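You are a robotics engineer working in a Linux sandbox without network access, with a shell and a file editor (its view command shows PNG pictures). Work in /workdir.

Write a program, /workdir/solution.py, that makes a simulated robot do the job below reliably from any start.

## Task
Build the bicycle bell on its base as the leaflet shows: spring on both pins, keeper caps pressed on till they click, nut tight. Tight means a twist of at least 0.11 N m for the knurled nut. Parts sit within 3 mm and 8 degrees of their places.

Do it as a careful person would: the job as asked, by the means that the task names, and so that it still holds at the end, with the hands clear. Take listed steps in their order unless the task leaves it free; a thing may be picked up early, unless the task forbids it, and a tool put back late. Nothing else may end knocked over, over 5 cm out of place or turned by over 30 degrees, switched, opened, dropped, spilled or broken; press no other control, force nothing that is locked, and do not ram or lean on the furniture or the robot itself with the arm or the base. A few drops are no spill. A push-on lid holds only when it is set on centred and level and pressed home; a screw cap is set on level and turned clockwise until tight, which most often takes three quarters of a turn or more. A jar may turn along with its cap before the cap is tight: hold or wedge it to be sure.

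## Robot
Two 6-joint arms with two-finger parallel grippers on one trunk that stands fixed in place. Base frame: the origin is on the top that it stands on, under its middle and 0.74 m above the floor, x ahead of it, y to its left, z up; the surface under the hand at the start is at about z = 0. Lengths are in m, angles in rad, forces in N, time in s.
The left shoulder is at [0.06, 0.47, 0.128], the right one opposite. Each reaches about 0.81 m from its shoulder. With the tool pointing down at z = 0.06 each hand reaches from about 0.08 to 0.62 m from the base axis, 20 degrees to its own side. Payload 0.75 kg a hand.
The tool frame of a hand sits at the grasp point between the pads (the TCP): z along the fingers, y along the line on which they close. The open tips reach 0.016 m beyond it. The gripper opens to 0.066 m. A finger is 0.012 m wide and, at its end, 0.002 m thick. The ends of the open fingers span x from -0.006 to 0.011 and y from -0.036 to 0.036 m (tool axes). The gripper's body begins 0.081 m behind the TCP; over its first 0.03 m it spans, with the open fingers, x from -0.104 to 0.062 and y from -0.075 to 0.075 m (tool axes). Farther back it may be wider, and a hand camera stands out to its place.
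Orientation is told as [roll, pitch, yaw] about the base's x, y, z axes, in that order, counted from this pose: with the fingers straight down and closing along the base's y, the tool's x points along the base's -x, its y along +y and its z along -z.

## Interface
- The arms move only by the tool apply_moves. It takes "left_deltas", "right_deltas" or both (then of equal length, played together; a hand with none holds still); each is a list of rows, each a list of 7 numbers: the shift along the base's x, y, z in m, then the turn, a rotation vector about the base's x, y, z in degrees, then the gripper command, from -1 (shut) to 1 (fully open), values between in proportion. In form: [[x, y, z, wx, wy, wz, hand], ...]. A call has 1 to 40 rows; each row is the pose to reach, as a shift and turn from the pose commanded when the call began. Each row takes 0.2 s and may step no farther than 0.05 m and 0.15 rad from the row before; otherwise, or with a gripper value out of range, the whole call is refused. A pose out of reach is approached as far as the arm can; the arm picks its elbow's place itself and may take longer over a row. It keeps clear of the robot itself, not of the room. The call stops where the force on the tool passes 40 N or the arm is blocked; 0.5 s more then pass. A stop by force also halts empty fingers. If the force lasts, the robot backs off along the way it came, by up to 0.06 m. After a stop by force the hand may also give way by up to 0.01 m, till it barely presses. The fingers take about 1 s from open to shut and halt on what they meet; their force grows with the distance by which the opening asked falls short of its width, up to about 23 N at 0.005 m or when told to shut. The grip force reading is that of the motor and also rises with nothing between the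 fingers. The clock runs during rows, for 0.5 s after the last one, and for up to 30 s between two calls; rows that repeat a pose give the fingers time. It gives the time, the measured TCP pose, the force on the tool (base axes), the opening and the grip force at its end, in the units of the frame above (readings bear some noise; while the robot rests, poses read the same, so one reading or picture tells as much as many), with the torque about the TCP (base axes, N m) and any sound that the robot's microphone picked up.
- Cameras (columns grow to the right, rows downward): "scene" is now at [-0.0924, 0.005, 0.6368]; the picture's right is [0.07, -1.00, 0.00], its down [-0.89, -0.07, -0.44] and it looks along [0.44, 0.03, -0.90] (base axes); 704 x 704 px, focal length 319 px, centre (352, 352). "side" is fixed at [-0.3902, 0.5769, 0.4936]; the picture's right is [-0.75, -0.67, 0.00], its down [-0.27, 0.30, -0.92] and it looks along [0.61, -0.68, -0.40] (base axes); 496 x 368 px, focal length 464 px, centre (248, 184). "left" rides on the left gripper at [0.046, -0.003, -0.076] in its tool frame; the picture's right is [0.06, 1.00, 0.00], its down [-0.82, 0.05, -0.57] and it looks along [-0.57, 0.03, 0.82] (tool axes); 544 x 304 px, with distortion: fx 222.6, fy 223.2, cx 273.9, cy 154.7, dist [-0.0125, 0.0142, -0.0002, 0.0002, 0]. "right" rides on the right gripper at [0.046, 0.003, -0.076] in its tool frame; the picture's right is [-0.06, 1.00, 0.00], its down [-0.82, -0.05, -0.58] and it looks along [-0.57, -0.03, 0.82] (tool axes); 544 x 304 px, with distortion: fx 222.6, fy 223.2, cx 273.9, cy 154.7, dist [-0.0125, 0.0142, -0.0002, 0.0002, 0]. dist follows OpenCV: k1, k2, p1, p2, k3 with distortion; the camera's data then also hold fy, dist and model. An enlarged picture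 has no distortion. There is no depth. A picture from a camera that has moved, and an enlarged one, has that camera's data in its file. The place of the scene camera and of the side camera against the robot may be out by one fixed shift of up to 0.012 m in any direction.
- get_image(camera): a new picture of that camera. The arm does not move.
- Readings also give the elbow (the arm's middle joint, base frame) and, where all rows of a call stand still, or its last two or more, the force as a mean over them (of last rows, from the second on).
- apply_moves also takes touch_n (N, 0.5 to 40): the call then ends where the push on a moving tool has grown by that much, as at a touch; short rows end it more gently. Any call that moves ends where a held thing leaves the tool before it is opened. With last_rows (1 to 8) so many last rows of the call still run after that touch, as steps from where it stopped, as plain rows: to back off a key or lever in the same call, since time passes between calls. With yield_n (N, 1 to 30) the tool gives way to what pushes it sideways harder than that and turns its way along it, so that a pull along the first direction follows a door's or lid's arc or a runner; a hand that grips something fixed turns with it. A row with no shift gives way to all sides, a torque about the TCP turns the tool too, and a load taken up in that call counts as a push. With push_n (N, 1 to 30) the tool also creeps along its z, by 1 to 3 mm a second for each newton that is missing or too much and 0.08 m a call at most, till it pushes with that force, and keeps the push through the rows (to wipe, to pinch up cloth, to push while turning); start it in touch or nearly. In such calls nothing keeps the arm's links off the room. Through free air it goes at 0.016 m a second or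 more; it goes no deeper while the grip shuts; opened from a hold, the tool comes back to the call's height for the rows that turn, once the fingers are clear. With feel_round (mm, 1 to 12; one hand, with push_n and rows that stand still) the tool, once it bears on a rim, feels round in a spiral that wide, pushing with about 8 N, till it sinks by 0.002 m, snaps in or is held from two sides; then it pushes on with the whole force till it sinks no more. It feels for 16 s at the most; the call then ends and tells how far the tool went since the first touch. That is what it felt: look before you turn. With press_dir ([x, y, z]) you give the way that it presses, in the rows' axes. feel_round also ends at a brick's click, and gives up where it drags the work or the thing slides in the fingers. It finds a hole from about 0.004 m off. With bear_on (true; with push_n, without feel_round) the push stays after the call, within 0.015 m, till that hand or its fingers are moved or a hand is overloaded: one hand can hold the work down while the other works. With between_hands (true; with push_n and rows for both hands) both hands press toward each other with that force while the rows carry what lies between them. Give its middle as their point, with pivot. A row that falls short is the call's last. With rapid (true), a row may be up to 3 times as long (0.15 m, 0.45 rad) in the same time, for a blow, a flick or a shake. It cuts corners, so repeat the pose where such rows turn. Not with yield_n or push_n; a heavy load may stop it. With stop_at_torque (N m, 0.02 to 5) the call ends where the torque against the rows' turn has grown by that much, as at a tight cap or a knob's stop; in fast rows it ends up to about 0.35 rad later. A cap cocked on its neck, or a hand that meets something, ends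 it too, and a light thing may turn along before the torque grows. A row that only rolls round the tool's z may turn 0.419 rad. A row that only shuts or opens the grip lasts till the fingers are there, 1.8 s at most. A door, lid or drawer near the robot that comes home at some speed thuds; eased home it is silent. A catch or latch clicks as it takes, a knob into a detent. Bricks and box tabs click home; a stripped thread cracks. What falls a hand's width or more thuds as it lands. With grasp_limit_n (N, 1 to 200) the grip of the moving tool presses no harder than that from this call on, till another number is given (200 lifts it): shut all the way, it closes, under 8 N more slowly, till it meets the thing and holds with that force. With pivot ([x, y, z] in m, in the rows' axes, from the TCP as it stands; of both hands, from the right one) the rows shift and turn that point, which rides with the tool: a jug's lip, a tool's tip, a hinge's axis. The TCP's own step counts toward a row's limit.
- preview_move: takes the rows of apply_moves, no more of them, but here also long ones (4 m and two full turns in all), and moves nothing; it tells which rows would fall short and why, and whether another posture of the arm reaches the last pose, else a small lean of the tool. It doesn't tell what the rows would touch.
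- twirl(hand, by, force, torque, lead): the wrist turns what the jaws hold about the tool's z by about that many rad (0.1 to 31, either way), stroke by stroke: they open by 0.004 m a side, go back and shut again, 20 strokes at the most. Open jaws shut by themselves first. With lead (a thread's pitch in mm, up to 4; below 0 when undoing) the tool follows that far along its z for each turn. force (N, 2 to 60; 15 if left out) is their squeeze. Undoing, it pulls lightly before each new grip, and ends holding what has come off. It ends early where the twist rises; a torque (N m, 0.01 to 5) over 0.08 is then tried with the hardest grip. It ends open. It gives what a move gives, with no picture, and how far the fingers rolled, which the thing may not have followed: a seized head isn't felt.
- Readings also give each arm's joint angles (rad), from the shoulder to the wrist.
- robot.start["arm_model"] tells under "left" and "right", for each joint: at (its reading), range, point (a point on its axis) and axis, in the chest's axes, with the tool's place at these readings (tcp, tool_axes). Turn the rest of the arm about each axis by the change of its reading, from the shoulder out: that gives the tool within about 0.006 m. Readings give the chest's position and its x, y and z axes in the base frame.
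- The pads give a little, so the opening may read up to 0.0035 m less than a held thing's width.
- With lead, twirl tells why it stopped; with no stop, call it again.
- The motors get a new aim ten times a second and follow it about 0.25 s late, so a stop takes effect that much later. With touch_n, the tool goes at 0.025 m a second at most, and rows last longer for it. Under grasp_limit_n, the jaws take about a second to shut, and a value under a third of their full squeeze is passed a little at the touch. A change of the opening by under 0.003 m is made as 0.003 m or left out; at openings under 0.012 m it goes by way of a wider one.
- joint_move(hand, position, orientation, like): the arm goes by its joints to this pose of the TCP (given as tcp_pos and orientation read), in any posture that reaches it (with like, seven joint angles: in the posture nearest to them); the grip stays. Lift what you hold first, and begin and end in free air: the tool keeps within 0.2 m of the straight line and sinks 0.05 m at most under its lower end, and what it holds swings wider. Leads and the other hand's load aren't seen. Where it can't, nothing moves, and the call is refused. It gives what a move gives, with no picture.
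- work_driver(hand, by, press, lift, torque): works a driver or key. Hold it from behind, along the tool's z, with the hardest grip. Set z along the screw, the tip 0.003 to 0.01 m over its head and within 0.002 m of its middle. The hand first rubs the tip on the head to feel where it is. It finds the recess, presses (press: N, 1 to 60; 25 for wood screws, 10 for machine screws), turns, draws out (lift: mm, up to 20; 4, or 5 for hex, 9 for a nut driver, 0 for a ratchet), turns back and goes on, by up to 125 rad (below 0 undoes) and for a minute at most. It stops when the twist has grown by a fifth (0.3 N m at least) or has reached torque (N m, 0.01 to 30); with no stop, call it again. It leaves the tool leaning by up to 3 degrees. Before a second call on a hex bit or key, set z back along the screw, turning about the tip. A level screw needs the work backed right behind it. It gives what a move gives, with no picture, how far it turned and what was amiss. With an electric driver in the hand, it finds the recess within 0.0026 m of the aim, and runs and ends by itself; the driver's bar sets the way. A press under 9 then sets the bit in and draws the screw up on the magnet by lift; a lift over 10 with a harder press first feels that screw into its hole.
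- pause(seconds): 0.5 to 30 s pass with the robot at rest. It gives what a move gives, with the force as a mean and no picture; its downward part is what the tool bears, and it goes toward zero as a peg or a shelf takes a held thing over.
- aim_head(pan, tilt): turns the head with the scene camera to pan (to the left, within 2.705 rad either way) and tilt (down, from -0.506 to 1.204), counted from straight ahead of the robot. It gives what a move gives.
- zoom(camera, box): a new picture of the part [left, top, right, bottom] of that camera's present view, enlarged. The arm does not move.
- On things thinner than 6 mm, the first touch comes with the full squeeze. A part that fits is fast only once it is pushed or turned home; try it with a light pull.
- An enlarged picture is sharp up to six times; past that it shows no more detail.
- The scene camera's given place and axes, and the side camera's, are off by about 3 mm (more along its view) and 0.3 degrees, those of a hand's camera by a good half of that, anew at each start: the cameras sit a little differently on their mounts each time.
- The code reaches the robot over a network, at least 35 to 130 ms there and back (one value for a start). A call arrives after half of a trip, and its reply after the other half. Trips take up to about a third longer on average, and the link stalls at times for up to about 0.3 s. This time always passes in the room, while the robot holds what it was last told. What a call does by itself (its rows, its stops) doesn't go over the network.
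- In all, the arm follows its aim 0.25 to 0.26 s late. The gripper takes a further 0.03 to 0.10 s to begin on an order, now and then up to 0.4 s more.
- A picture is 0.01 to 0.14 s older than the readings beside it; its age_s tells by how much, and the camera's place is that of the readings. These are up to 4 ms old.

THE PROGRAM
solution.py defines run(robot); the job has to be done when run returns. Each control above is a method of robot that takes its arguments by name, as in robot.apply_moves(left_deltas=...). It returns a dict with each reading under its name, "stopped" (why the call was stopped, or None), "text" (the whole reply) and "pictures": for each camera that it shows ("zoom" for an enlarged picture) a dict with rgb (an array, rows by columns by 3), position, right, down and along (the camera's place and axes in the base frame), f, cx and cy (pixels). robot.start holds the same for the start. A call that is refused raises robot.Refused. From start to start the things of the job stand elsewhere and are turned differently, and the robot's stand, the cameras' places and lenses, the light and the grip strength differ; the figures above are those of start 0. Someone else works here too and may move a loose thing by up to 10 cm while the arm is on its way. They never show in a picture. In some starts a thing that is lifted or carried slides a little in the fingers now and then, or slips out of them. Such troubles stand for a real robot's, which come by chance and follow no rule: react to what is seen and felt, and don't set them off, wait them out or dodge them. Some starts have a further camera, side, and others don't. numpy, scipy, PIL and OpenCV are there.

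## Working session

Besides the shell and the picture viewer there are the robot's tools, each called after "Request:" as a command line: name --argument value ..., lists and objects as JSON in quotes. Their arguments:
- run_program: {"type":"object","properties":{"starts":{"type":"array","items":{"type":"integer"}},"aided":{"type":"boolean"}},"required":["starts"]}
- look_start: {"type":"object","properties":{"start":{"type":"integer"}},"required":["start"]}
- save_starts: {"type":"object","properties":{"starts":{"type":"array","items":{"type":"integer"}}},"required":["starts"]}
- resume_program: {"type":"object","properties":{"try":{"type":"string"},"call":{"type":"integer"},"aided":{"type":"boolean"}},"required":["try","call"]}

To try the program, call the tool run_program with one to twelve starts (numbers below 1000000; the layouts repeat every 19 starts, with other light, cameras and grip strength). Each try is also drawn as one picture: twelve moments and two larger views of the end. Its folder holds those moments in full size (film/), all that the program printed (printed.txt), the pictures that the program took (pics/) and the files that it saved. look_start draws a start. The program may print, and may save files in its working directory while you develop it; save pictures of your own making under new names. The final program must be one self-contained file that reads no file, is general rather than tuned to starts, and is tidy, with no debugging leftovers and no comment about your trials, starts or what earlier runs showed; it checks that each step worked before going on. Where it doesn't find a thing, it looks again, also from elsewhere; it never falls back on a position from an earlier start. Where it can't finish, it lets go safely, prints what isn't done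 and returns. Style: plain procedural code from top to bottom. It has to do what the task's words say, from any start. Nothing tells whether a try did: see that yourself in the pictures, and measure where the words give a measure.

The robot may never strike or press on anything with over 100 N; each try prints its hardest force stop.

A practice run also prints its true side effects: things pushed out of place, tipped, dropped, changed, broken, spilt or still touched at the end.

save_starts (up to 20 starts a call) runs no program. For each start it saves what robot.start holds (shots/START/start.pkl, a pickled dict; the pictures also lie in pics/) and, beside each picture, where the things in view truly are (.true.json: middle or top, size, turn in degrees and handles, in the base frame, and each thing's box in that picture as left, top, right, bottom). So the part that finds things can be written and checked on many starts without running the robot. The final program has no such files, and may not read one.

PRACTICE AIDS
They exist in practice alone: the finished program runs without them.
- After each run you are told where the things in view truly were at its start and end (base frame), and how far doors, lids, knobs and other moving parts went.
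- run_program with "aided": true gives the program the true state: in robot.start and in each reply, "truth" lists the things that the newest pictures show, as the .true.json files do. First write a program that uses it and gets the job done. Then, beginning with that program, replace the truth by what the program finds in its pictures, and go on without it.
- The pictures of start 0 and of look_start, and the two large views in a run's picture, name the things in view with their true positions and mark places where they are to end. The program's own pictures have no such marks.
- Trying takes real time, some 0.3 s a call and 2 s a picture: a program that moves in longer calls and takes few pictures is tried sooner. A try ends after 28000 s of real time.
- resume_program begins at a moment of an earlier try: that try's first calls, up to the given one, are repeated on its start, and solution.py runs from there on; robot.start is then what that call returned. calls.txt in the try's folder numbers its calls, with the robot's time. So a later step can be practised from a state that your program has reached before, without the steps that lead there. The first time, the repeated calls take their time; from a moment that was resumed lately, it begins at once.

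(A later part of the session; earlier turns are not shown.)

Request:
run_program --starts '[3]' --aided true

```text
start 3: the program ran to its end; ended at 1 s after 10 calls; force stops 0; side effects: none; picture: runs/002_start3/film.png
truly, at the start (base frame, m): thumb lever middle [0.198, 0.261, 0.032], turned -63.0 degrees; return spring middle [0.249, 0.177, 0.025], turned -63.0 degrees; step gear middle [0.117, 0.227, 0.027], turned -63.0 degrees; bell rotor middle [0.311, -0.015, 0.013], turned 2.0 degrees; striker ring middle [0.137, -0.156, 0.025], turned -94.0 degrees; striker ring middle [0.133, -0.211, 0.025], turned -94.0 degrees; bell dome middle [0.301, -0.341, 0.025], turned -130.0 degrees; keeper cap middle [0.129, -0.26, 0.024], turned -94.0 degrees; keeper cap middle [0.126, -0.305, 0.024], turned -94.0 degrees; knurled nut middle [0.073, -0.033, 0.007], turned 12.0 degrees; dome board middle [0.187, -0.23, 0.013], turned -94.0 degrees; leaflet middle [0.494, 0.0, 0.133], turned -78.0 degrees; stock pack middle [0.572, -0.52, 0.03], turned -98.0 degrees
truly, at the end (base frame, m): thumb lever middle [0.198, 0.261, 0.032], turned -63.0 degrees; return spring middle [0.249, 0.177, 0.025], turned -63.0 degrees; step gear middle [0.117, 0.227, 0.027], turned -63.0 degrees; bell rotor middle [0.311, -0.015, 0.013], turned 2.0 degrees; striker ring middle [0.137, -0.156, 0.025], turned -94.0 degrees; striker ring middle [0.133, -0.211, 0.025], turned -94.0 degrees; bell dome middle [0.301, -0.341, 0.025], turned -130.0 degrees; keeper cap middle [0.129, -0.26, 0.024], turned -94.0 degrees; keeper cap middle [0.126, -0.305, 0.024], turned -94.0 degrees; knurled nut middle [0.073, -0.033, 0.007], turned 12.0 degrees; dome board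 middle [0.187, -0.23, 0.013], turned -94.0 degrees; leaflet middle [0.494, 0.0, 0.133], turned -78.0 degrees; stock pack middle [0.572, -0.52, 0.03], turned -98.0 degrees
 array([-0.913 ,  0.1122, -0.3922]), 'along': array([ 0.3893, -0.0478, -0.9199]), 'f': 1613.6, 'cx': 924.6, 'cy': 302.7, 'age_s': 0.051, 'rgb': (704, 704, 3)} None ['stopped', 'text', '4.69 times; it has an f, cx and cy of its own', 'truth', 'pictures']
{'position': array([-0.0975, -0.0077,  0.633 ]), 'right': array([-0.122 , -0.9925,  0.    ]), 'down': array([-0.913 ,  0.1122, -0.3922]), 'along': array([ 0.3893, -0.0478, -0.9199]), 'f': 1861.9, 'cx': -151.6, 'cy': 525.3, 'age_s': 0.037, 'rgb': (704, 704, 3)} None ['stopped', 'text', '5.42 times; it has an f, cx and cy of its own', 'truth', 'pictures']
5.42 times; it has an f, cx and cy of its own
[{'name': 'thumb lever', 'centre': [0.198, 0.261, 0.032], 'size': [0.055, 0.062, 0.017], 'yaw': -63.0, 'tilt': 0, 'foot_top_z': [0.023, 0.04]}, {'name': 'return spring', 'centre': [0.249, 0.177, 0.025], 'size': [0.04, 0.006, 0.006], 'yaw': -63.0, 'tilt': 0, 'foot_top_z': [0.022, 0.028]}, {'name': 'step gear', 'centre': [0.117, 0.227, 0.027], 'size': [0.025, 0.023, 0.008], 'yaw': -63.0, 'tilt': 0, 'foot_top_z': [0.023, 0.032]}, {'name': 'bell rotor', 'centre': [0.311, -0.015, 0.013], 'size': [0.057, 0.015, 0.026], 'yaw': 2.0, 'tilt': 0, 'foot_top_z': [0.0, 0.026]}, {'name': 'striker ring', 'centre': [0.137, -0.156, 0.025], 'size': [0.018, 0.018, 0.003], 'yaw': -94.0, 'tilt': 0, 'foot_top_z': [0.023, 0.026]}, {'name': 'striker ring', 'centre': [0.133, -0.211, 0.025], 'size': [0.018, 0.018, 0.003], 'yaw': -94.0, 'tilt': 0, 'foot_top_z': [0.023, 0.026]}, {'name': 'bell dome', 'centre': [0.301, -0.341, 0.025], 'size': [0.08, 0.08, 0.035], 'yaw': -130.0, 'tilt': 11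, 'foot_top_z': [-0.002, 0.051]}, {'name': 'keeper cap', 'centre': [0.129, -0.26, 0.024], 'size': [0.012, 0.012, 0.008], 'yaw': -94.0, 'tilt': 0, 'foot_top_z': [0.02, 0.028]}, {'name': 'keeper cap', 'centre': [0.126, -0.305, 0.024], 'size': [0.012, 0.012, 0.008], 'yaw': -94.0, 'tilt': 0, 'foot_top_z': [0.02, 0.028]}, {'name': 'knurled nut', 'centre': [0.073, -0.033, 0.007], 'size': [0.016, 0.016, 0.014], 'yaw': 12.0, 'tilt': 0, 'foot_top_z': [0.0, 0.014]}, {'name': 'dome board', 'centre': [0.187, -0.23, 0.013], 'size': [0.21, 0.19, 0.026], 'yaw': -94.0, 'tilt': 0, 'foot_top_z': [0.0, 0.026]}, {'name': 'leaflet', 'centre': [0.494, 0.0, 0.133], 'size': [0.42, 0.193, 0.265], 'yaw': -78.0, 'tilt': 0, 'foot_top_z': [0.0, 0.265]}, {'name': 'stock pack', 'centre': [0.572, -0.52, 0.03], 'size': [0.12, 0.08, 0.06], 'yaw': -98.0, 'tilt': 0, 'foot_top_z': [0.0, 0.06]}]
```

```bash
cd /workdir; ls -R runs/002_start3 | head -60; cat runs/002_start3/calls.txt; head -c 1500 runs/002_start3/printed.txt
```

```text
runs/002_start3:
calls.txt
film
film.png
pics
printed.txt
solution.py

runs/002_start3/film:
00_0s.png
01_0s.png
02_0s.png
03_0s.png
04_0s.png
05_0s.png
06_1s.png
07_1s.png
08_1s.png
09_1s.png
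10_1s.png
11_1s.png

runs/002_start3/pics:
000_left.json
000_left.png
000_right.json
000_right.png
000_scene.json
000_scene.png
000_side.json
000_side.png
001_zoom.json
001_zoom.png
002_zoom.json
002_zoom.png
003_zoom.json
003_zoom.png
004_zoom.json
004_zoom.png
005_zoom.json
005_zoom.png
006_zoom.json
006_zoom.png
007_zoom.json
007_zoom.png
008_zoom.json
008_zoom.png
009_zoom.json
009_zoom.png
010_zoom.json
010_zoom.png
1 0.1 s zoom
2 0.2 s zoom
3 0.3 s zoom
4 0.4 s zoom
5 0.6 s zoom
6 0.7 s zoom
7 0.8 s zoom
8 0.9 s zoom
9 1.0 s zoom
10 1.1 s zoom
['stopped', 'text', 'clock', 'left_tcp_pos', 'left_orientation', 'left_ft_force', 'left_ft_torque', 'left_gripper_width', 'left_gripper_force', 'left_joint angles', 'left_elbow', 'right_tcp_pos', 'right_orientation', 'right_ft_force', 'right_ft_torque', 'right_gripper_width', 'right_gripper_force', 'right_joint angles', 'right_elbow', 'chest position', 'chest axes', 'head pan, tilt', 'truth', 'pictures', 'arm_model']
[{'name': 'thumb lever', 'centre': [0.198, 0.261, 0.032], 'size': [0.055, 0.062, 0.017], 'yaw': -63.0, 'tilt': 0, 'foot_top_z': [0.023, 0.04]}, {'name': 'return spring', 'centre': [0.249, 0.177, 0.025], 'size': [0.04, 0.006, 0.006], 'yaw': -63.0, 'tilt': 0, 'foot_top_z': [0.022, 0.028]}, {'name': 'step gear', 'centre': [0.117, 0.227, 0.027], 'size': [0.025, 0.023, 0.008], 'yaw': -63.0, 'tilt': 0, 'foot_top_z': [0.023, 0.032]}, {'name': 'bell rotor', 'centre': [0.311, -0.015, 0.013], 'size': [0.057, 0.015, 0.026], 'yaw': 2.0, 'tilt': 0, 'foot_top_z': [0.0, 0.026]}, {'name': 'striker ring', 'centre': [0.137, -0.156, 0.025], 'size': [0.018, 0.018, 0.003], 'yaw': -94.0, 'tilt': 0, 'foot_top_z': [0.023, 0.026]}, {'name': 'striker ring', 'centre': [0.133, -0.211, 0.025], 'size': [0.018, 0.018, 0.003], 'yaw': -94.0, 'tilt':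 0, 'foot_top_z': [0.023, 0.026]}, {'name': 'bell dome', 'centre': [0.301, -0.341, 0.025], 'size': [0.08, 0.08, 0.035], 'yaw': -130.0, 'tilt': 11, 'foot_top_z': [-0.002, 0.051]}, {'name': 'keeper cap', 'centre': [0.129, -0.26, 0.024], 'size': [0.012, 
```

View /workdir/runs/002_start3/pics/001_zoom.png

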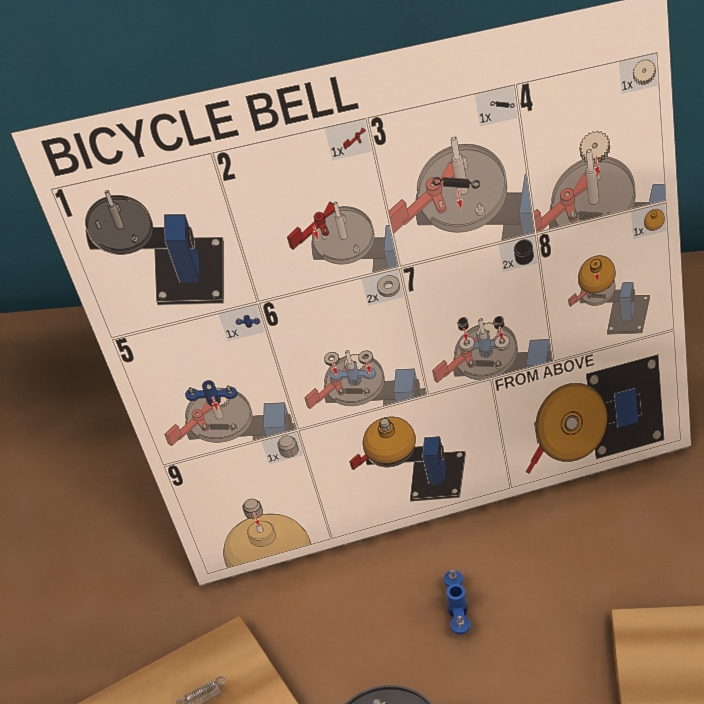

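View /workdir/runs/002_start3/pics/003_zoom.png

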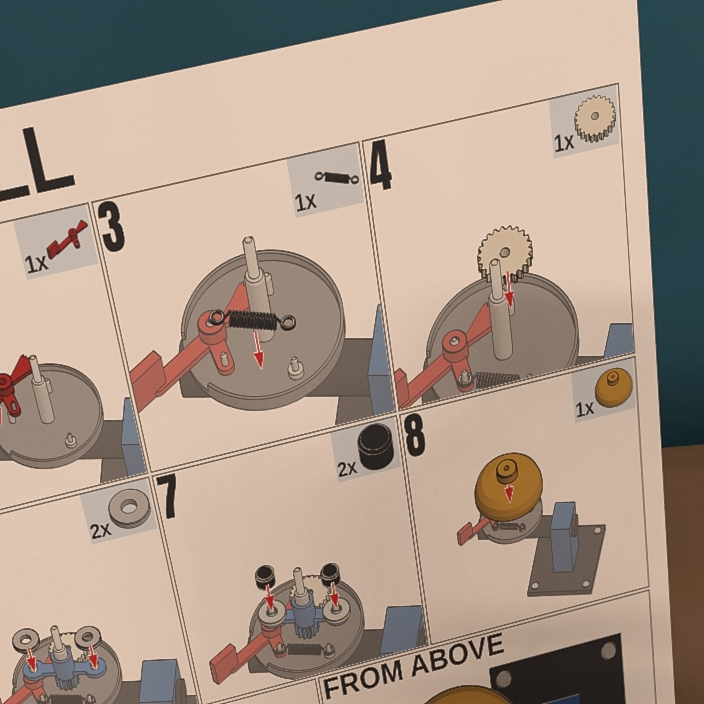

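View /workdir/runs/002_start3/pics/008_zoom.png

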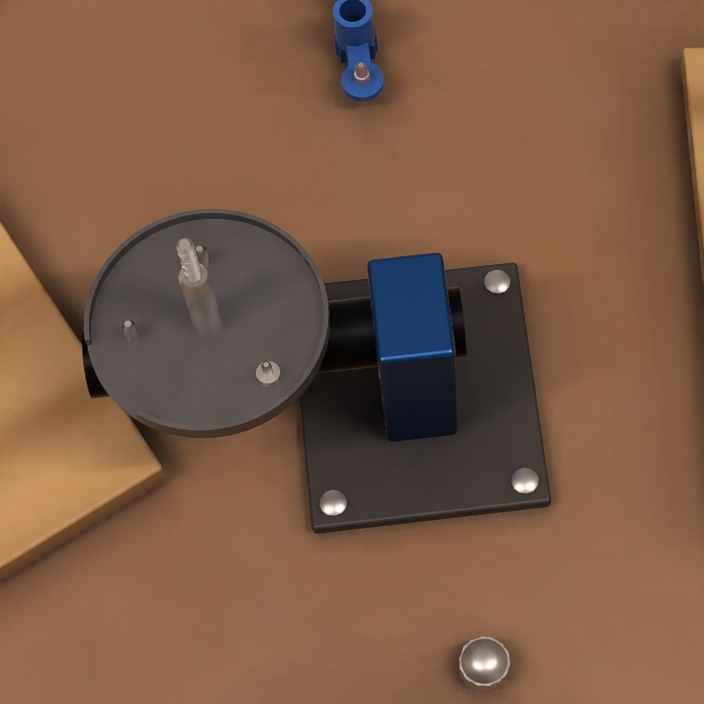

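View /workdir/runs/002_start3/pics/009_zoom.png

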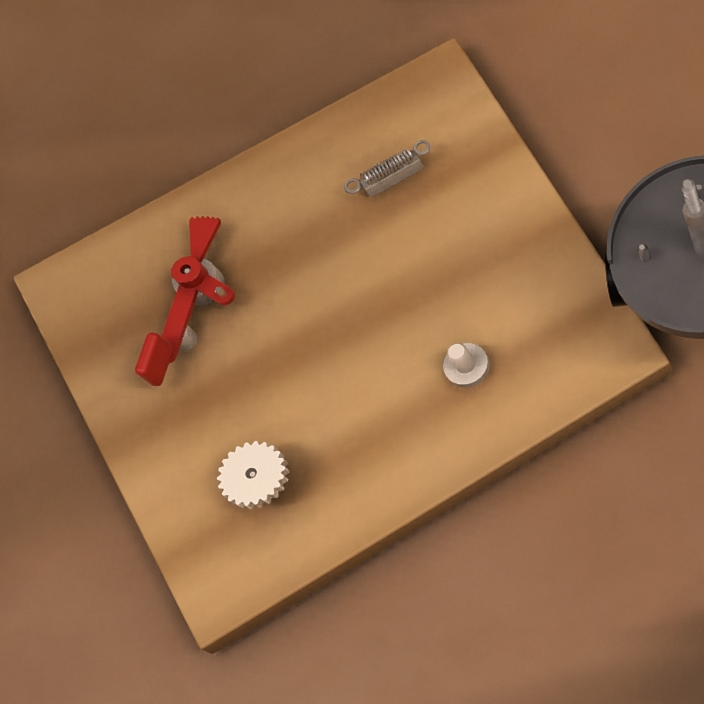

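View /workdir/runs/002_start3/pics/010_zoom.png

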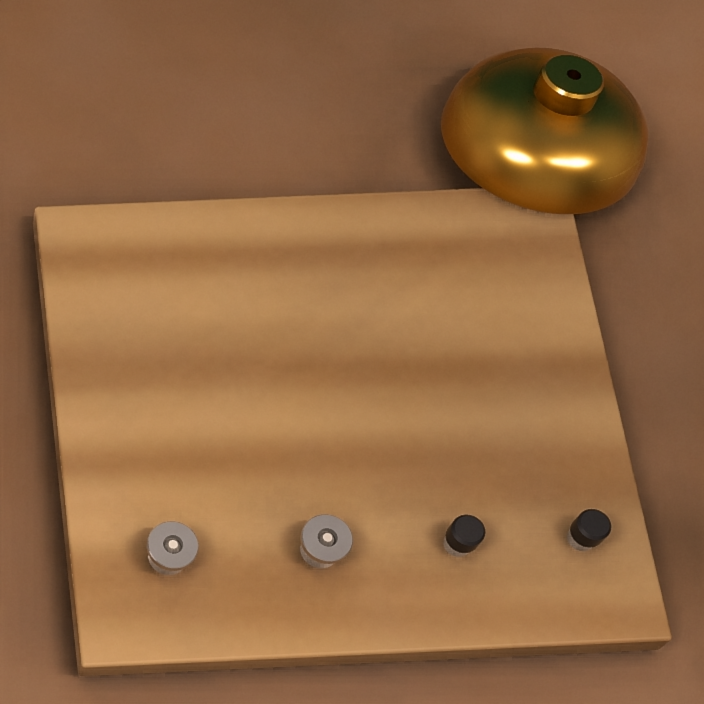

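```bash
cd /workdir; python3 -c "
from PIL import Image
ims=[Image.open(f'runs/002_start3/pics/{i:03d}_zoom.png') for i in (2,4,6,7)]
W=Image.new('RGB',(1408,1408))
for i,im in enumerate(ims): W.paste(im,((i%2)*704,(i//2)*704))
W.save('pics/m3.png')
"
```

```text
(no output)
```

View /workdir/pics/m3.png

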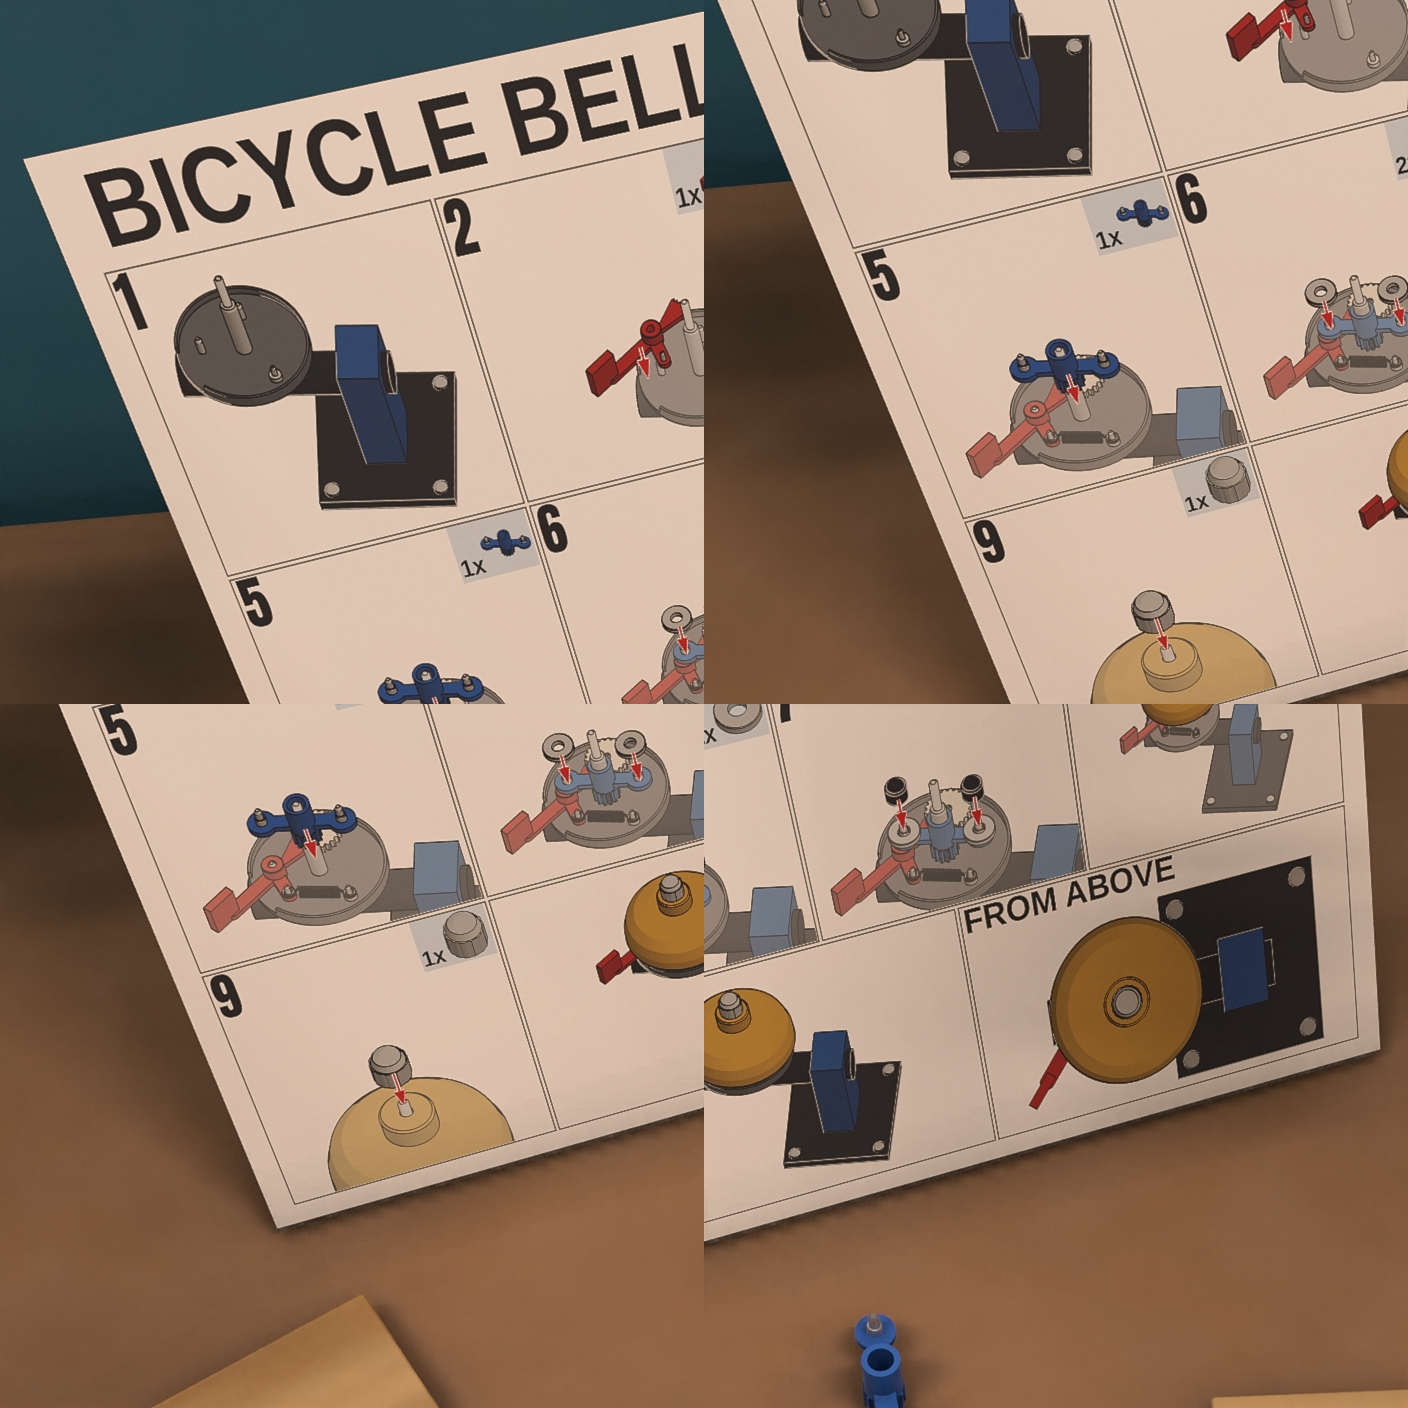

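View /workdir/runs/002_start3/film.png

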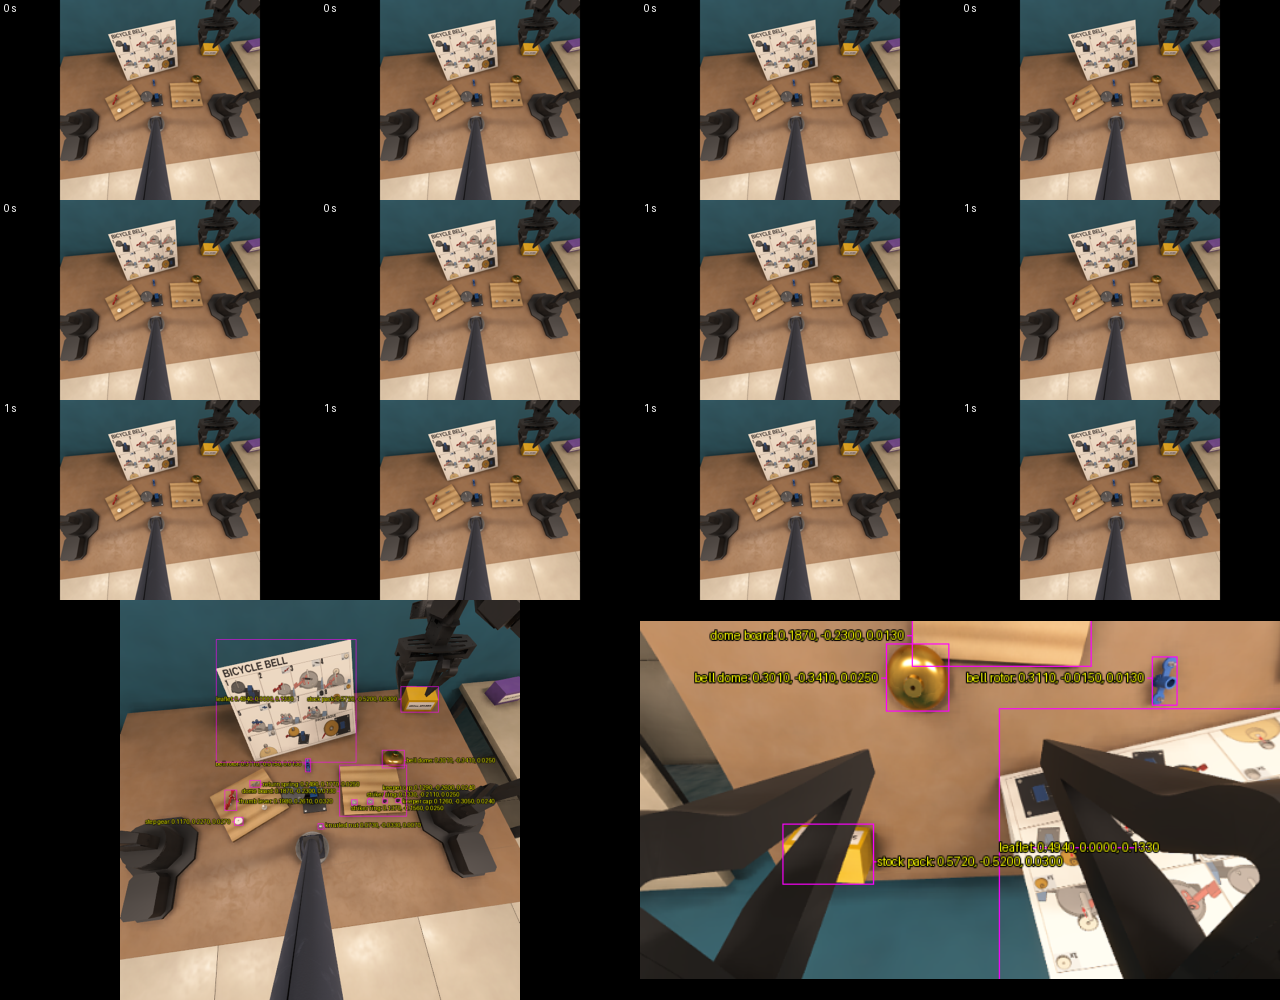

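```bash
cd /workdir; mkdir -p dev; cat > dev/tri.py <<'EOF'
import json,numpy as np
def ray(f,u,v):
    c=json.load(open(f)); d=np.array(c['along'])+np.array(c['right'])*(u-c['cx'])/c['f']+np.array(c['down'])*(v-c['cy'])/c.get('fy',c['f'])
    return np.array(c['position']),d
if __name__=='__main__':
    for z in (0.07,0.08,0.09,0.1):
        p,d=ray('runs/002_start3/pics/008_zoom.json',208,322); a=p+d*(z-p[2])/d[2]
        p,d=ray('runs/002_start3/pics/008_zoom.json',85,322); b=p+d*(z-p[2])/d[2]
        print(z,a,np.linalg.norm(a-b))
    for uv in [(333,502),(525,481),(497,281)]:
        p,d=ray('runs/002_start3/pics/008_zoom.json',*uv); print(p+d*(0.008-p[2])/d[2])
EOF
python3 dev/tri.py; python3 -c "
import pickle
d=pickle.load(open('shots/3/start.pkl','rb')); print(d['text'])"
cat > solution.py <<'EOF'
import numpy as np, pickle, time, os, sys
from scipy.spatial.transform import Rotation as Rot
R0=np.diag([-1.,1,-1])
def run(robot):
    print(os.getcwd(), os.listdir('.'), sys.version, os.cpu_count(), os.path.exists('/workdir/dev'))
    s=robot.start
    P=np.array(s['left_tcp_pos']); R=Rot.from_euler('xyz',s['left_orientation']).as_matrix()@R0
    log=[]
    def go(p,Rn,g=1.0):
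        nonlocal P,R
        d=np.array(p)-P; w=Rot.from_matrix(Rn@R.T).as_rotvec()
        n=int(max(1,np.ceil(np.linalg.norm(d)/0.03),np.ceil(np.linalg.norm(w)/0.12)))
        rows=[list(d*k/n)+list(np.degrees(w)*k/n)+[g] for k in range(1,n+1)]
        t=time.time()
        r=robot.apply_moves(left_deltas=rows)
        P=np.array(p,float);R=Rn
        print('t',round(time.time()-t,2),'cmd',P.round(4),'err',((np.array(r['left_tcp_pos'])-P)*1000).round(1),r['left_orientation'],r['left_joint angles'],r['left_ft_force'],r['stopped'],r['clock'])
        return r
    r=go([0.2,0.08,0.22],R0)
    print(r['text']); print(type(r),type(r['pictures']),list(r['pictures']))
    t=time.time()
    for k,p in r['pictures'].items(): print(k,type(p),p['rgb'].shape,p['position'],time.time()-t)
    for i in range(6): go(P+[0.001,0,0],R0)
    for i in range(8): go(P-[0.001,0,0],R0)
    t=time.time();r=robot.pause(seconds=2);print(time.time()-t,r['text'])
    t=time.time();r=robot.zoom(camera='left',box=[180,20,360,160]);print(time.time()-t,{k:(v if k!='rgb' else v.shape) for k,v in r['pictures']['zoom'].items()})
    t=time.time();r=robot.zoom(camera='left',box=[0,0,544,304]);print(time.time()-t,{k:(v if k!='rgb' else v.shape) for k,v in r['pictures']['zoom'].items()})
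    t=time.time();r=robot.get_image(camera='left');print(time.time()-t,r['text'])
    print(robot.preview_move(left_deltas=[[0,-0.6,-0.1,0,0,0,1],[0,0,0,0,0,170,1]]))
EOF
```

```text
0.07 [0.17465775 0.04364218 0.07      ] 0.03789052120627074
0.08 [0.16982369 0.04273024 0.08      ] 0.03721751017241159
0.09 [0.16498963 0.0418183  0.09      ] 0.03654449913855243
0.1 [0.16015556 0.04090636 0.1       ] 0.03587148810469326
[0.13425889 0.01297647 0.008     ]
[ 0.13386307 -0.05073141  0.008     ]
[ 0.20806133 -0.05074887  0.008     ]
clock: 0.0
left_tcp_pos: [0.3968, 0.4696, 0.3002]
left_orientation: [0.002, 0.011, 0.002]
left_ft_force: [-0.8, -0.1, 0.6]
left_ft_torque: [0.01, 0.02, -0.02]
left_gripper_width: 0.0661
left_gripper_force: 0.1
left_joint angles: [0.002, -0.042, 0.0, 1.379, -0.002, 1.817, 0.003]
left_elbow: [0.1071, 0.47, 0.4303]
right_tcp_pos: [0.3022, -0.2902, 0.3028]
right_orientation: [-0.007, 0.004, 0.0]
right_ft_force: [-0.2, -0.5, 0.0]
right_ft_torque: [0.0, -0.01, -0.01]
right_gripper_width: 0.0661
right_gripper_force: 0.0
right_joint angles: [0.642, -0.161, 0.0, 1.499, -0.003, 1.81, 0.641]
right_elbow: [0.0691, -0.4631, 0.434]
chest position: [-0.0, 0.0001, 0.128]
chest axes: [[1.0, -0.0002, 0.0], [0.0002, 1.0, 0.0], [0.0, 0.0, 1.0]]
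head pan, tilt: [-0.122, 1.168]
```

Request:
run_program --starts '[3]' --aided true

```text
start 3: the program ran to its end; ended at 18 s after 20 calls; force stops 0; side effects: none; picture: runs/003_start3/film.png
truly, at the start (base frame, m): thumb lever middle [0.198, 0.261, 0.032], turned -63.0 degrees; return spring middle [0.249, 0.177, 0.025], turned -63.0 degrees; step gear middle [0.117, 0.227, 0.027], turned -63.0 degrees; bell rotor middle [0.311, -0.015, 0.013], turned 2.0 degrees; striker ring middle [0.137, -0.156, 0.025], turned -94.0 degrees; striker ring middle [0.133, -0.211, 0.025], turned -94.0 degrees; bell dome middle [0.301, -0.341, 0.025], turned -130.0 degrees; keeper cap middle [0.129, -0.26, 0.024], turned -94.0 degrees; keeper cap middle [0.126, -0.305, 0.024], turned -94.0 degrees; knurled nut middle [0.073, -0.033, 0.007], turned 12.0 degrees; dome board middle [0.187, -0.23, 0.013], turned -94.0 degrees; leaflet middle [0.494, 0.0, 0.133], turned -78.0 degrees; stock pack middle [0.572, -0.52, 0.03], turned -98.0 degrees
truly, at the end (base frame, m): thumb lever middle [0.198, 0.261, 0.032], turned -63.0 degrees; return spring middle [0.249, 0.177, 0.025], turned -63.0 degrees; step gear middle [0.117, 0.227, 0.027], turned -63.0 degrees; bell rotor middle [0.311, -0.015, 0.013], turned 2.0 degrees; striker ring middle [0.137, -0.156, 0.025], turned -94.0 degrees; striker ring middle [0.133, -0.211, 0.025], turned -94.0 degrees; bell dome middle [0.301, -0.341, 0.025], turned -130.0 degrees; keeper cap middle [0.129, -0.26, 0.024], turned -94.0 degrees; keeper cap middle [0.126, -0.305, 0.024], turned -94.0 degrees; knurled nut middle [0.073, -0.033, 0.007], turned 12.0 degrees; gear board middle [0.186, 0.201, 0.016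], turned -63.0 degrees; leaflet middle [0.494, 0.0, 0.133], turned -78.0 degrees; dome board middle [0.187, -0.23, 0.013], turned -94.0 degrees; stock pack middle [0.572, -0.52, 0.03], turned -98.0 degrees
.0404, 0.5785]), 'along': array([ 0.5767,  0.0469, -0.8156]), 'f': 225.0, 'cx': 273.8, 'cy': 156.1, 'age_s': 0.028, 'rgb': (307, 544, 3)}
0.4048128128051758 taken
{'stopped': None, 'text': 'left hand would fall short: row 1, 2 (row 1: the arm is stretched; short by 0.473 m and 0.0 rad; another posture of the arm reaches the last pose)', 'left hand would fall short': 'row 1, 2 (row 1: the arm is stretched; short by 0.473 m and 0.0 rad; another posture of the arm reaches the last pose)', 'truth': [{'name': 'thumb lever', 'centre': [0.198, 0.261, 0.032], 'size': [0.055, 0.062, 0.017], 'yaw': -63.0, 'tilt': 0, 'foot_top_z': [0.023, 0.04]}, {'name': 'return spring', 'centre': [0.249, 0.177, 0.025], 'size': [0.04, 0.006, 0.006], 'yaw': -63.0, 'tilt': 0, 'foot_top_z': [0.022, 0.028]}, {'name': 'step gear', 'centre': [0.117, 0.227, 0.027], 'size': [0.025, 0.023, 0.008], 'yaw': -63.0, 'tilt': 0, 'foot_top_z': [0.023, 0.032]}, {'name': 'bell rotor', 'centre': [0.311, -0.015, 0.013], 'size': [0.057, 0.015, 0.026], 'yaw': 2.0, 'tilt': 0, 'foot_top_z': [0.0, 0.026]}, {'name': 'striker ring', 'centre': [0.137, -0.156, 0.025], 'size': [0.018, 0.018, 0.003], 'yaw': -94.0, 'tilt': 0, 'foot_top_z': [0.023, 0.026]}, {'name': 'striker ring', 'centre': [0.133, -0.211, 0.025], 'size': [0.018, 0.018, 0.003], 'yaw': -94.0, 'tilt': 0, 'foot_top_z': [0.023, 0.026]}, {'name': 'bell dome', 'centre': [0.301, -0.341, 0.025], 'size': [0.08, 0.08, 0.035], 'yaw': -130.0, 'tilt': 11, 'foot_top_z': [-0.002, 0.051]}, {'name': 'keeper cap', 'centre': [0.129, -0.26, 0.024], 'size': [0.012, 0.012, 0.008],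 'yaw': -94.0, 'tilt': 0, 'foot_top_z': [0.02, 0.028]}, {'name': 'keeper cap', 'centre': [0.126, -0.305, 0.024], 'size': [0.012, 0.012, 0.008], 'yaw': -94.0, 'tilt': 0, 'foot_top_z': [0.02, 0.028]}, {'name': 'knurled nut', 'centre': [0.073, -0.033, 0.007], 'size': [0.016, 0.016, 0.014], 'yaw': 12.0, 'tilt': 0, 'foot_top_z': [0.0, 0.014]}, {'name': 'gear board', 'centre': [0.186, 0.201, 0.016], 'size': [0.21, 0.19, 0.032], 'yaw': -63.0, 'tilt': 0, 'foot_top_z': [0.0, 0.032]}, {'name': 'leaflet', 'centre': [0.494, 0.0, 0.133], 'size': [0.42, 0.193, 0.265], 'yaw': -78.0, 'tilt': 0, 'foot_top_z': [0.0, 0.265]}, {'name': 'dome board', 'centre': [0.187, -0.23, 0.013], 'size': [0.21, 0.19, 0.026], 'yaw': -94.0, 'tilt': 0, 'foot_top_z': [0.0, 0.026]}, {'name': 'stock pack', 'centre': [0.572, -0.52, 0.03], 'size': [0.12, 0.08, 0.06], 'yaw': -98.0, 'tilt': 0, 'foot_top_z': [0.0, 0.06]}], 'pictures': {}}
```

```bash
cd /workdir; d=$(ls -d runs/* | tail -1); cat $d/printed.txt | cut -c1-700; ls $d/pics | head -80 | tr '\n' ' '
```

```text
/workdir/runs/003_start3 ['.link', 'solution.py', 'printed.txt', 'pics'] 3.13.15 (main, Aug  5 2026, 12:25:43) [GCC 15.3.0] 2 True
t 1.93 cmd [0.2  0.08 0.22] err [-1.4  2.1 -0.4] [0.012, -0.005, 0.002] [1.232, 0.185, 0.0, 1.361, -0.009, 1.606, 1.232] [-3.3, 7.9, -4.6] None 3.6
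clock: 3.6
left_tcp_pos: [0.1986, 0.0821, 0.2196]
left_orientation: [0.012, -0.005, 0.002]
left_ft_force: [-3.3, 7.9, -4.6]
left_ft_torque: [-0.15, -0.05, 0.0]
left_gripper_width: 0.0661
left_gripper_force: 0.0
left_joint angles: [1.232, 0.185, 0.0, 1.361, -0.009, 1.606, 1.232]
left_elbow: [0.0979, 0.3629, 0.412]
right_tcp_pos: [0.3021, -0.29, 0.3028]
right_orientation: [-0.007, 0.004, 0.0]
right_ft_force: [-0.7, 0.4, 0.2]
right_ft_torque: [0.07, -0.05, -0.01]
right_gripper_width: 0.0661
right_gripper_force: 0.1
right_joint angles: [0.642, -0.161, 0.0, 1.499, -0.003, 1.81, 0.641]
right_elbow: [0.0691, -0.4631, 0.434]
left joints allow a turn about the tool's z of: [4.189, -1.745]
chest position: [-0.0, 0.0001, 0.128]
chest axes: [[1.0, 0.0, 0.0], [0.0, 1.0, 0.0], [0.0, 0.0, 1.0]]
head pan, tilt: [-0.122, 1.168]
<class 'dict'> <class 'dict'> []
t 0.46 cmd [0.201 0.08  0.22 ] err [-2.7  0.6  0.2] [0.011, -0.007, 0.002] [1.234, 0.19, 0.0, 1.353, -0.009, 1.609, 1.234] [-2.9, 6.7, -3.4] None 4.5
t 0.45 cmd [0.202 0.08  0.22 ] err [-3.7  0.5  0.3] [0.011, -0.007, 0.002] [1.234, 0.19, 0.0, 1.351, -0.009, 1.609, 1.234] [-2.8, 7.6, -3.4] None 5.3
t 0.68 cmd [0.203 0.08  0.22 ] err [-3.5  0.8  0.4] [0.011, -0.007, 0.003] [1.23, 0.19, 0.0, 1.351, -0.009, 1.609, 1.232] [-2.2, 5.3, -2.5] None 6.1
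t 0.45 cmd [0.204 0.08  0.22 ] err [-3.4  0.7  0.3] [0.012, -0.005, 0.003] [1.229, 0.192, 0.0, 1.349, -0.009, 1.609, 1.23] [-3.0, 8.8, -4.5] None 6.9
t 0.44 cmd [0.205 0.08  0.22 ] err [-3.6  0.6 -0.1] [0.012, -0.005, 0.003] [1.227, 0.194, 0.0, 1.347, -0.009, 1.609, 1.229] [-4.0, 7.7, -3.5] None 7.7
t 0.44 cmd [0.206 0.08  0.22 ] err [-3.1  1.1  0.1] [0.012, -0.005, 0.003] [1.223, 0.194, 0.0, 1.347, -0.009, 1.609, 1.227] [-3.0, 4.3, -2.9] None 8.5
t 0.42 cmd [0.205 0.08  0.22 ] err [-2.   1.   0.2] [0.012, -0.007, 0.003] [1.223, 0.194, 0.0, 1.346, -0.009, 1.609, 1.227] [-2.5, 5.4, -2.3] None 9.3
t 0.42 cmd [0.204 0.08  0.22 ] err [-1.   1.   0.2] [0.012, -0.007, 0.003] [1.223, 0.194, 0.0, 1.346, -0.009, 1.611, 1.227] [-0.8, 4.3, -1.5] None 10.1
t 0.41 cmd [0.203 0.08  0.22 ] err [-0.4  0.8  0.2] [0.012, -0.007, 0.003] [1.225, 0.195, 0.0, 1.346, -0.009, 1.611, 1.227] [-0.2, 3.1, 0.1] None 10.9
t 0.76 cmd [0.202 0.08  0.22 ] err [0.  0.5 0. ] [0.012, -0.007, 0.002] [1.225, 0.195, 0.0, 1.346, -0.009, 1.611, 1.227] [-0.2, 1.8, 0.3] None 11.7
t 0.44 cmd [0.201 0.08  0.22 ] err [-0.4  0.   0.1] [0.012, -0.007, 0.002] [1.229, 0.195, 0.0, 1.346, -0.009, 1.611, 1.229] [0.1, 0.3, 1.2] None 12.6
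t 0.43 cmd [0.2  0.08 0.22] err [-0.3 -0.5  0. ] [0.012, -0.007, 0.002] [1.232, 0.195, 0.0, 1.346, -0.009, 1.611, 1.232] [1.5, -3.2, 2.0] None 13.3
t 0.43 cmd [0.199 0.08  0.22 ] err [-0.4 -0.5 -0.2] [0.012, -0.005, 0.002] [1.234, 0.195, 0.0, 1.346, -0.009, 1.611, 1.234] [1.6, -3.2, 3.2] None 14.2
t 0.46 cmd [0.198 0.08  0.22 ] err [-0.1 -0.7 -0.4] [0.014, -0.005, 0.002] [1.236, 0.195, 0.0, 1.347, -0.009, 1.611, 1.236] [1.6, -3.9, 2.9] None 15.0
1.2743515968322754 clock: 17.6
left_tcp_pos: [0.1976, 0.0794, 0.2191]
left_orientation: [0.016, -0.005, 0.0]
left_ft_force: [1.8, -2.0, 2.1]
left_mean force: [1.33, -2.71, 3.03]
left_ft_torque: [0.09, 0.07, 0.01]
left_gripper_width: 0.0661
left_gripper_force: 0.1
left_joint angles: [1.237, 0.195, 0.0, 1.349, -0.009, 1.609, 1.236]
left_elbow: [0.0979, 0.3599, 0.4111]
right_tcp_pos: [0.3019, -0.2898, 0.3026]
right_orientation: [-0.008, 0.004, 0.002]
right_ft_force: [-0.3, -1.0, -0.2]
right_mean force: [-0.2, -0.29, -0.23]
right_ft_torque: [0.06, 0.0, 0.0]
right_gripper_width: 0.0661
right_gripper_force: 0.1
right_joint angles: [0.644, -0.159, 0.0, 1.499, -0.003, 1.81, 0.641]
right_elbow: [0.0691, -0.4631, 0.434]
chest position: [-0.0, 0.0001, 0.128]
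chest axes: [[1.0, 0.0, 0.0], [0.0, 1.0, 0.0], [0.0, 0.0, 1.0]]
head pan, tilt: [-0.122, 1.168]
0.6052563190460205 {'position': array([0.1507, 0.0752, 0.2946]), 'right': array([-0.0602,  0.9981,  0.0148]), 'down': array([0.8147, 0.0405, 0.5785]), 'along': array([ 0.5767,  0.0469, -0.8156]), 'f': 488.6, 'cx': 280.6, 'cy': 295.4, 'age_s': 0.018, 'rgb': (307, 544, 3)}
0.46585536003112793 {'position': array([0.1507, 0.0752, 0.2946]), 'right': array([-0.0601,  0.9981,  0.0149]), 'down': array([0.8147, 0.0404, 0.5785]), 'along': array([ 0.5767,  0.0469, -0.8156]), 'f': 225.0, 'cx': 273.8, 'cy': 156.1, 'age_s': 0.028, 'rgb': (307, 544, 3)}
0.4048128128051758 taken
{'stopped': None, 'text': 'left hand would fall short: row 1, 2 (row 1: the arm is stretched; short by 0.473 m and 0.0 rad; another posture of the arm reaches the last pose)', 'left hand would fall short': 'row 1, 2 (row 1: the arm is stretched; short by 0.473 m and 0.0 rad; another posture of the arm reaches the last pose)', 'truth': [{'name': 'thumb lever', 'centre': [0.198, 0.261, 0.032], 'size': [0.055, 0.062, 0.017], 'yaw': -63.0, 'tilt': 0, 'foot_top_z': [0.023, 0.04]}, {'name': 'return spring', 'centre': [0.249, 0.177, 0.025], 'size': [0.04, 0.006, 0.006], 'yaw': -63.0, 'tilt': 0, 'foot_top_z': [0.022, 0.028]}, {'name': 'step gear', 'centre': [0.117, 0.227, 0.027], 'size': [0.025, 0.0
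000_left.json 000_left.png 000_right.json 000_right.png 000_scene.json 000_scene.png 000_side.json 000_side.png 020_zoom.json 020_zoom.png 021_zoom.json 021_zoom.png 022_left.json 022_left.png 
```

```bash
cd /workdir
python3 -c "
from PIL import Image
ims=[Image.open(f'runs/003_start3/pics/{n}.png') for n in ('020_zoom','021_zoom','022_left')]
W=Image.new('RGB',(1088,614))
for i,im in enumerate(ims): W.paste(im,((i%2)*544,(i//2)*307))
W.save('pics/m3.png')
"; cat runs/003_start3/pics/02[012]*.json
```

```text
{"position": [0.1507, 0.0752, 0.2946], "right": [-0.0602, 0.9981, 0.0148], "down": [0.8147, 0.0405, 0.5785], "along": [0.5767, 0.0469, -0.8156], "f": 488.6, "cx": 280.6, "cy": 295.4, "age_s": 0.018}{"position": [0.1507, 0.0752, 0.2946], "right": [-0.0601, 0.9981, 0.0149], "down": [0.8147, 0.0404, 0.5785], "along": [0.5767, 0.0469, -0.8156], "f": 225.0, "cx": 273.8, "cy": 156.1, "age_s": 0.028}{"position": [0.1507, 0.0752, 0.2945], "right": [-0.0601, 0.9981, 0.0149], "down": [0.8147, 0.0404, 0.5784], "along": [0.5767, 0.0469, -0.8156], "f": 222.6, "cx": 273.9, "cy": 154.7, "fy": 223.2, "dist": [-0.0125, 0.0142, -0.0002, 0.0002, 0], "model": "radial", "age_s": 0.048}
```

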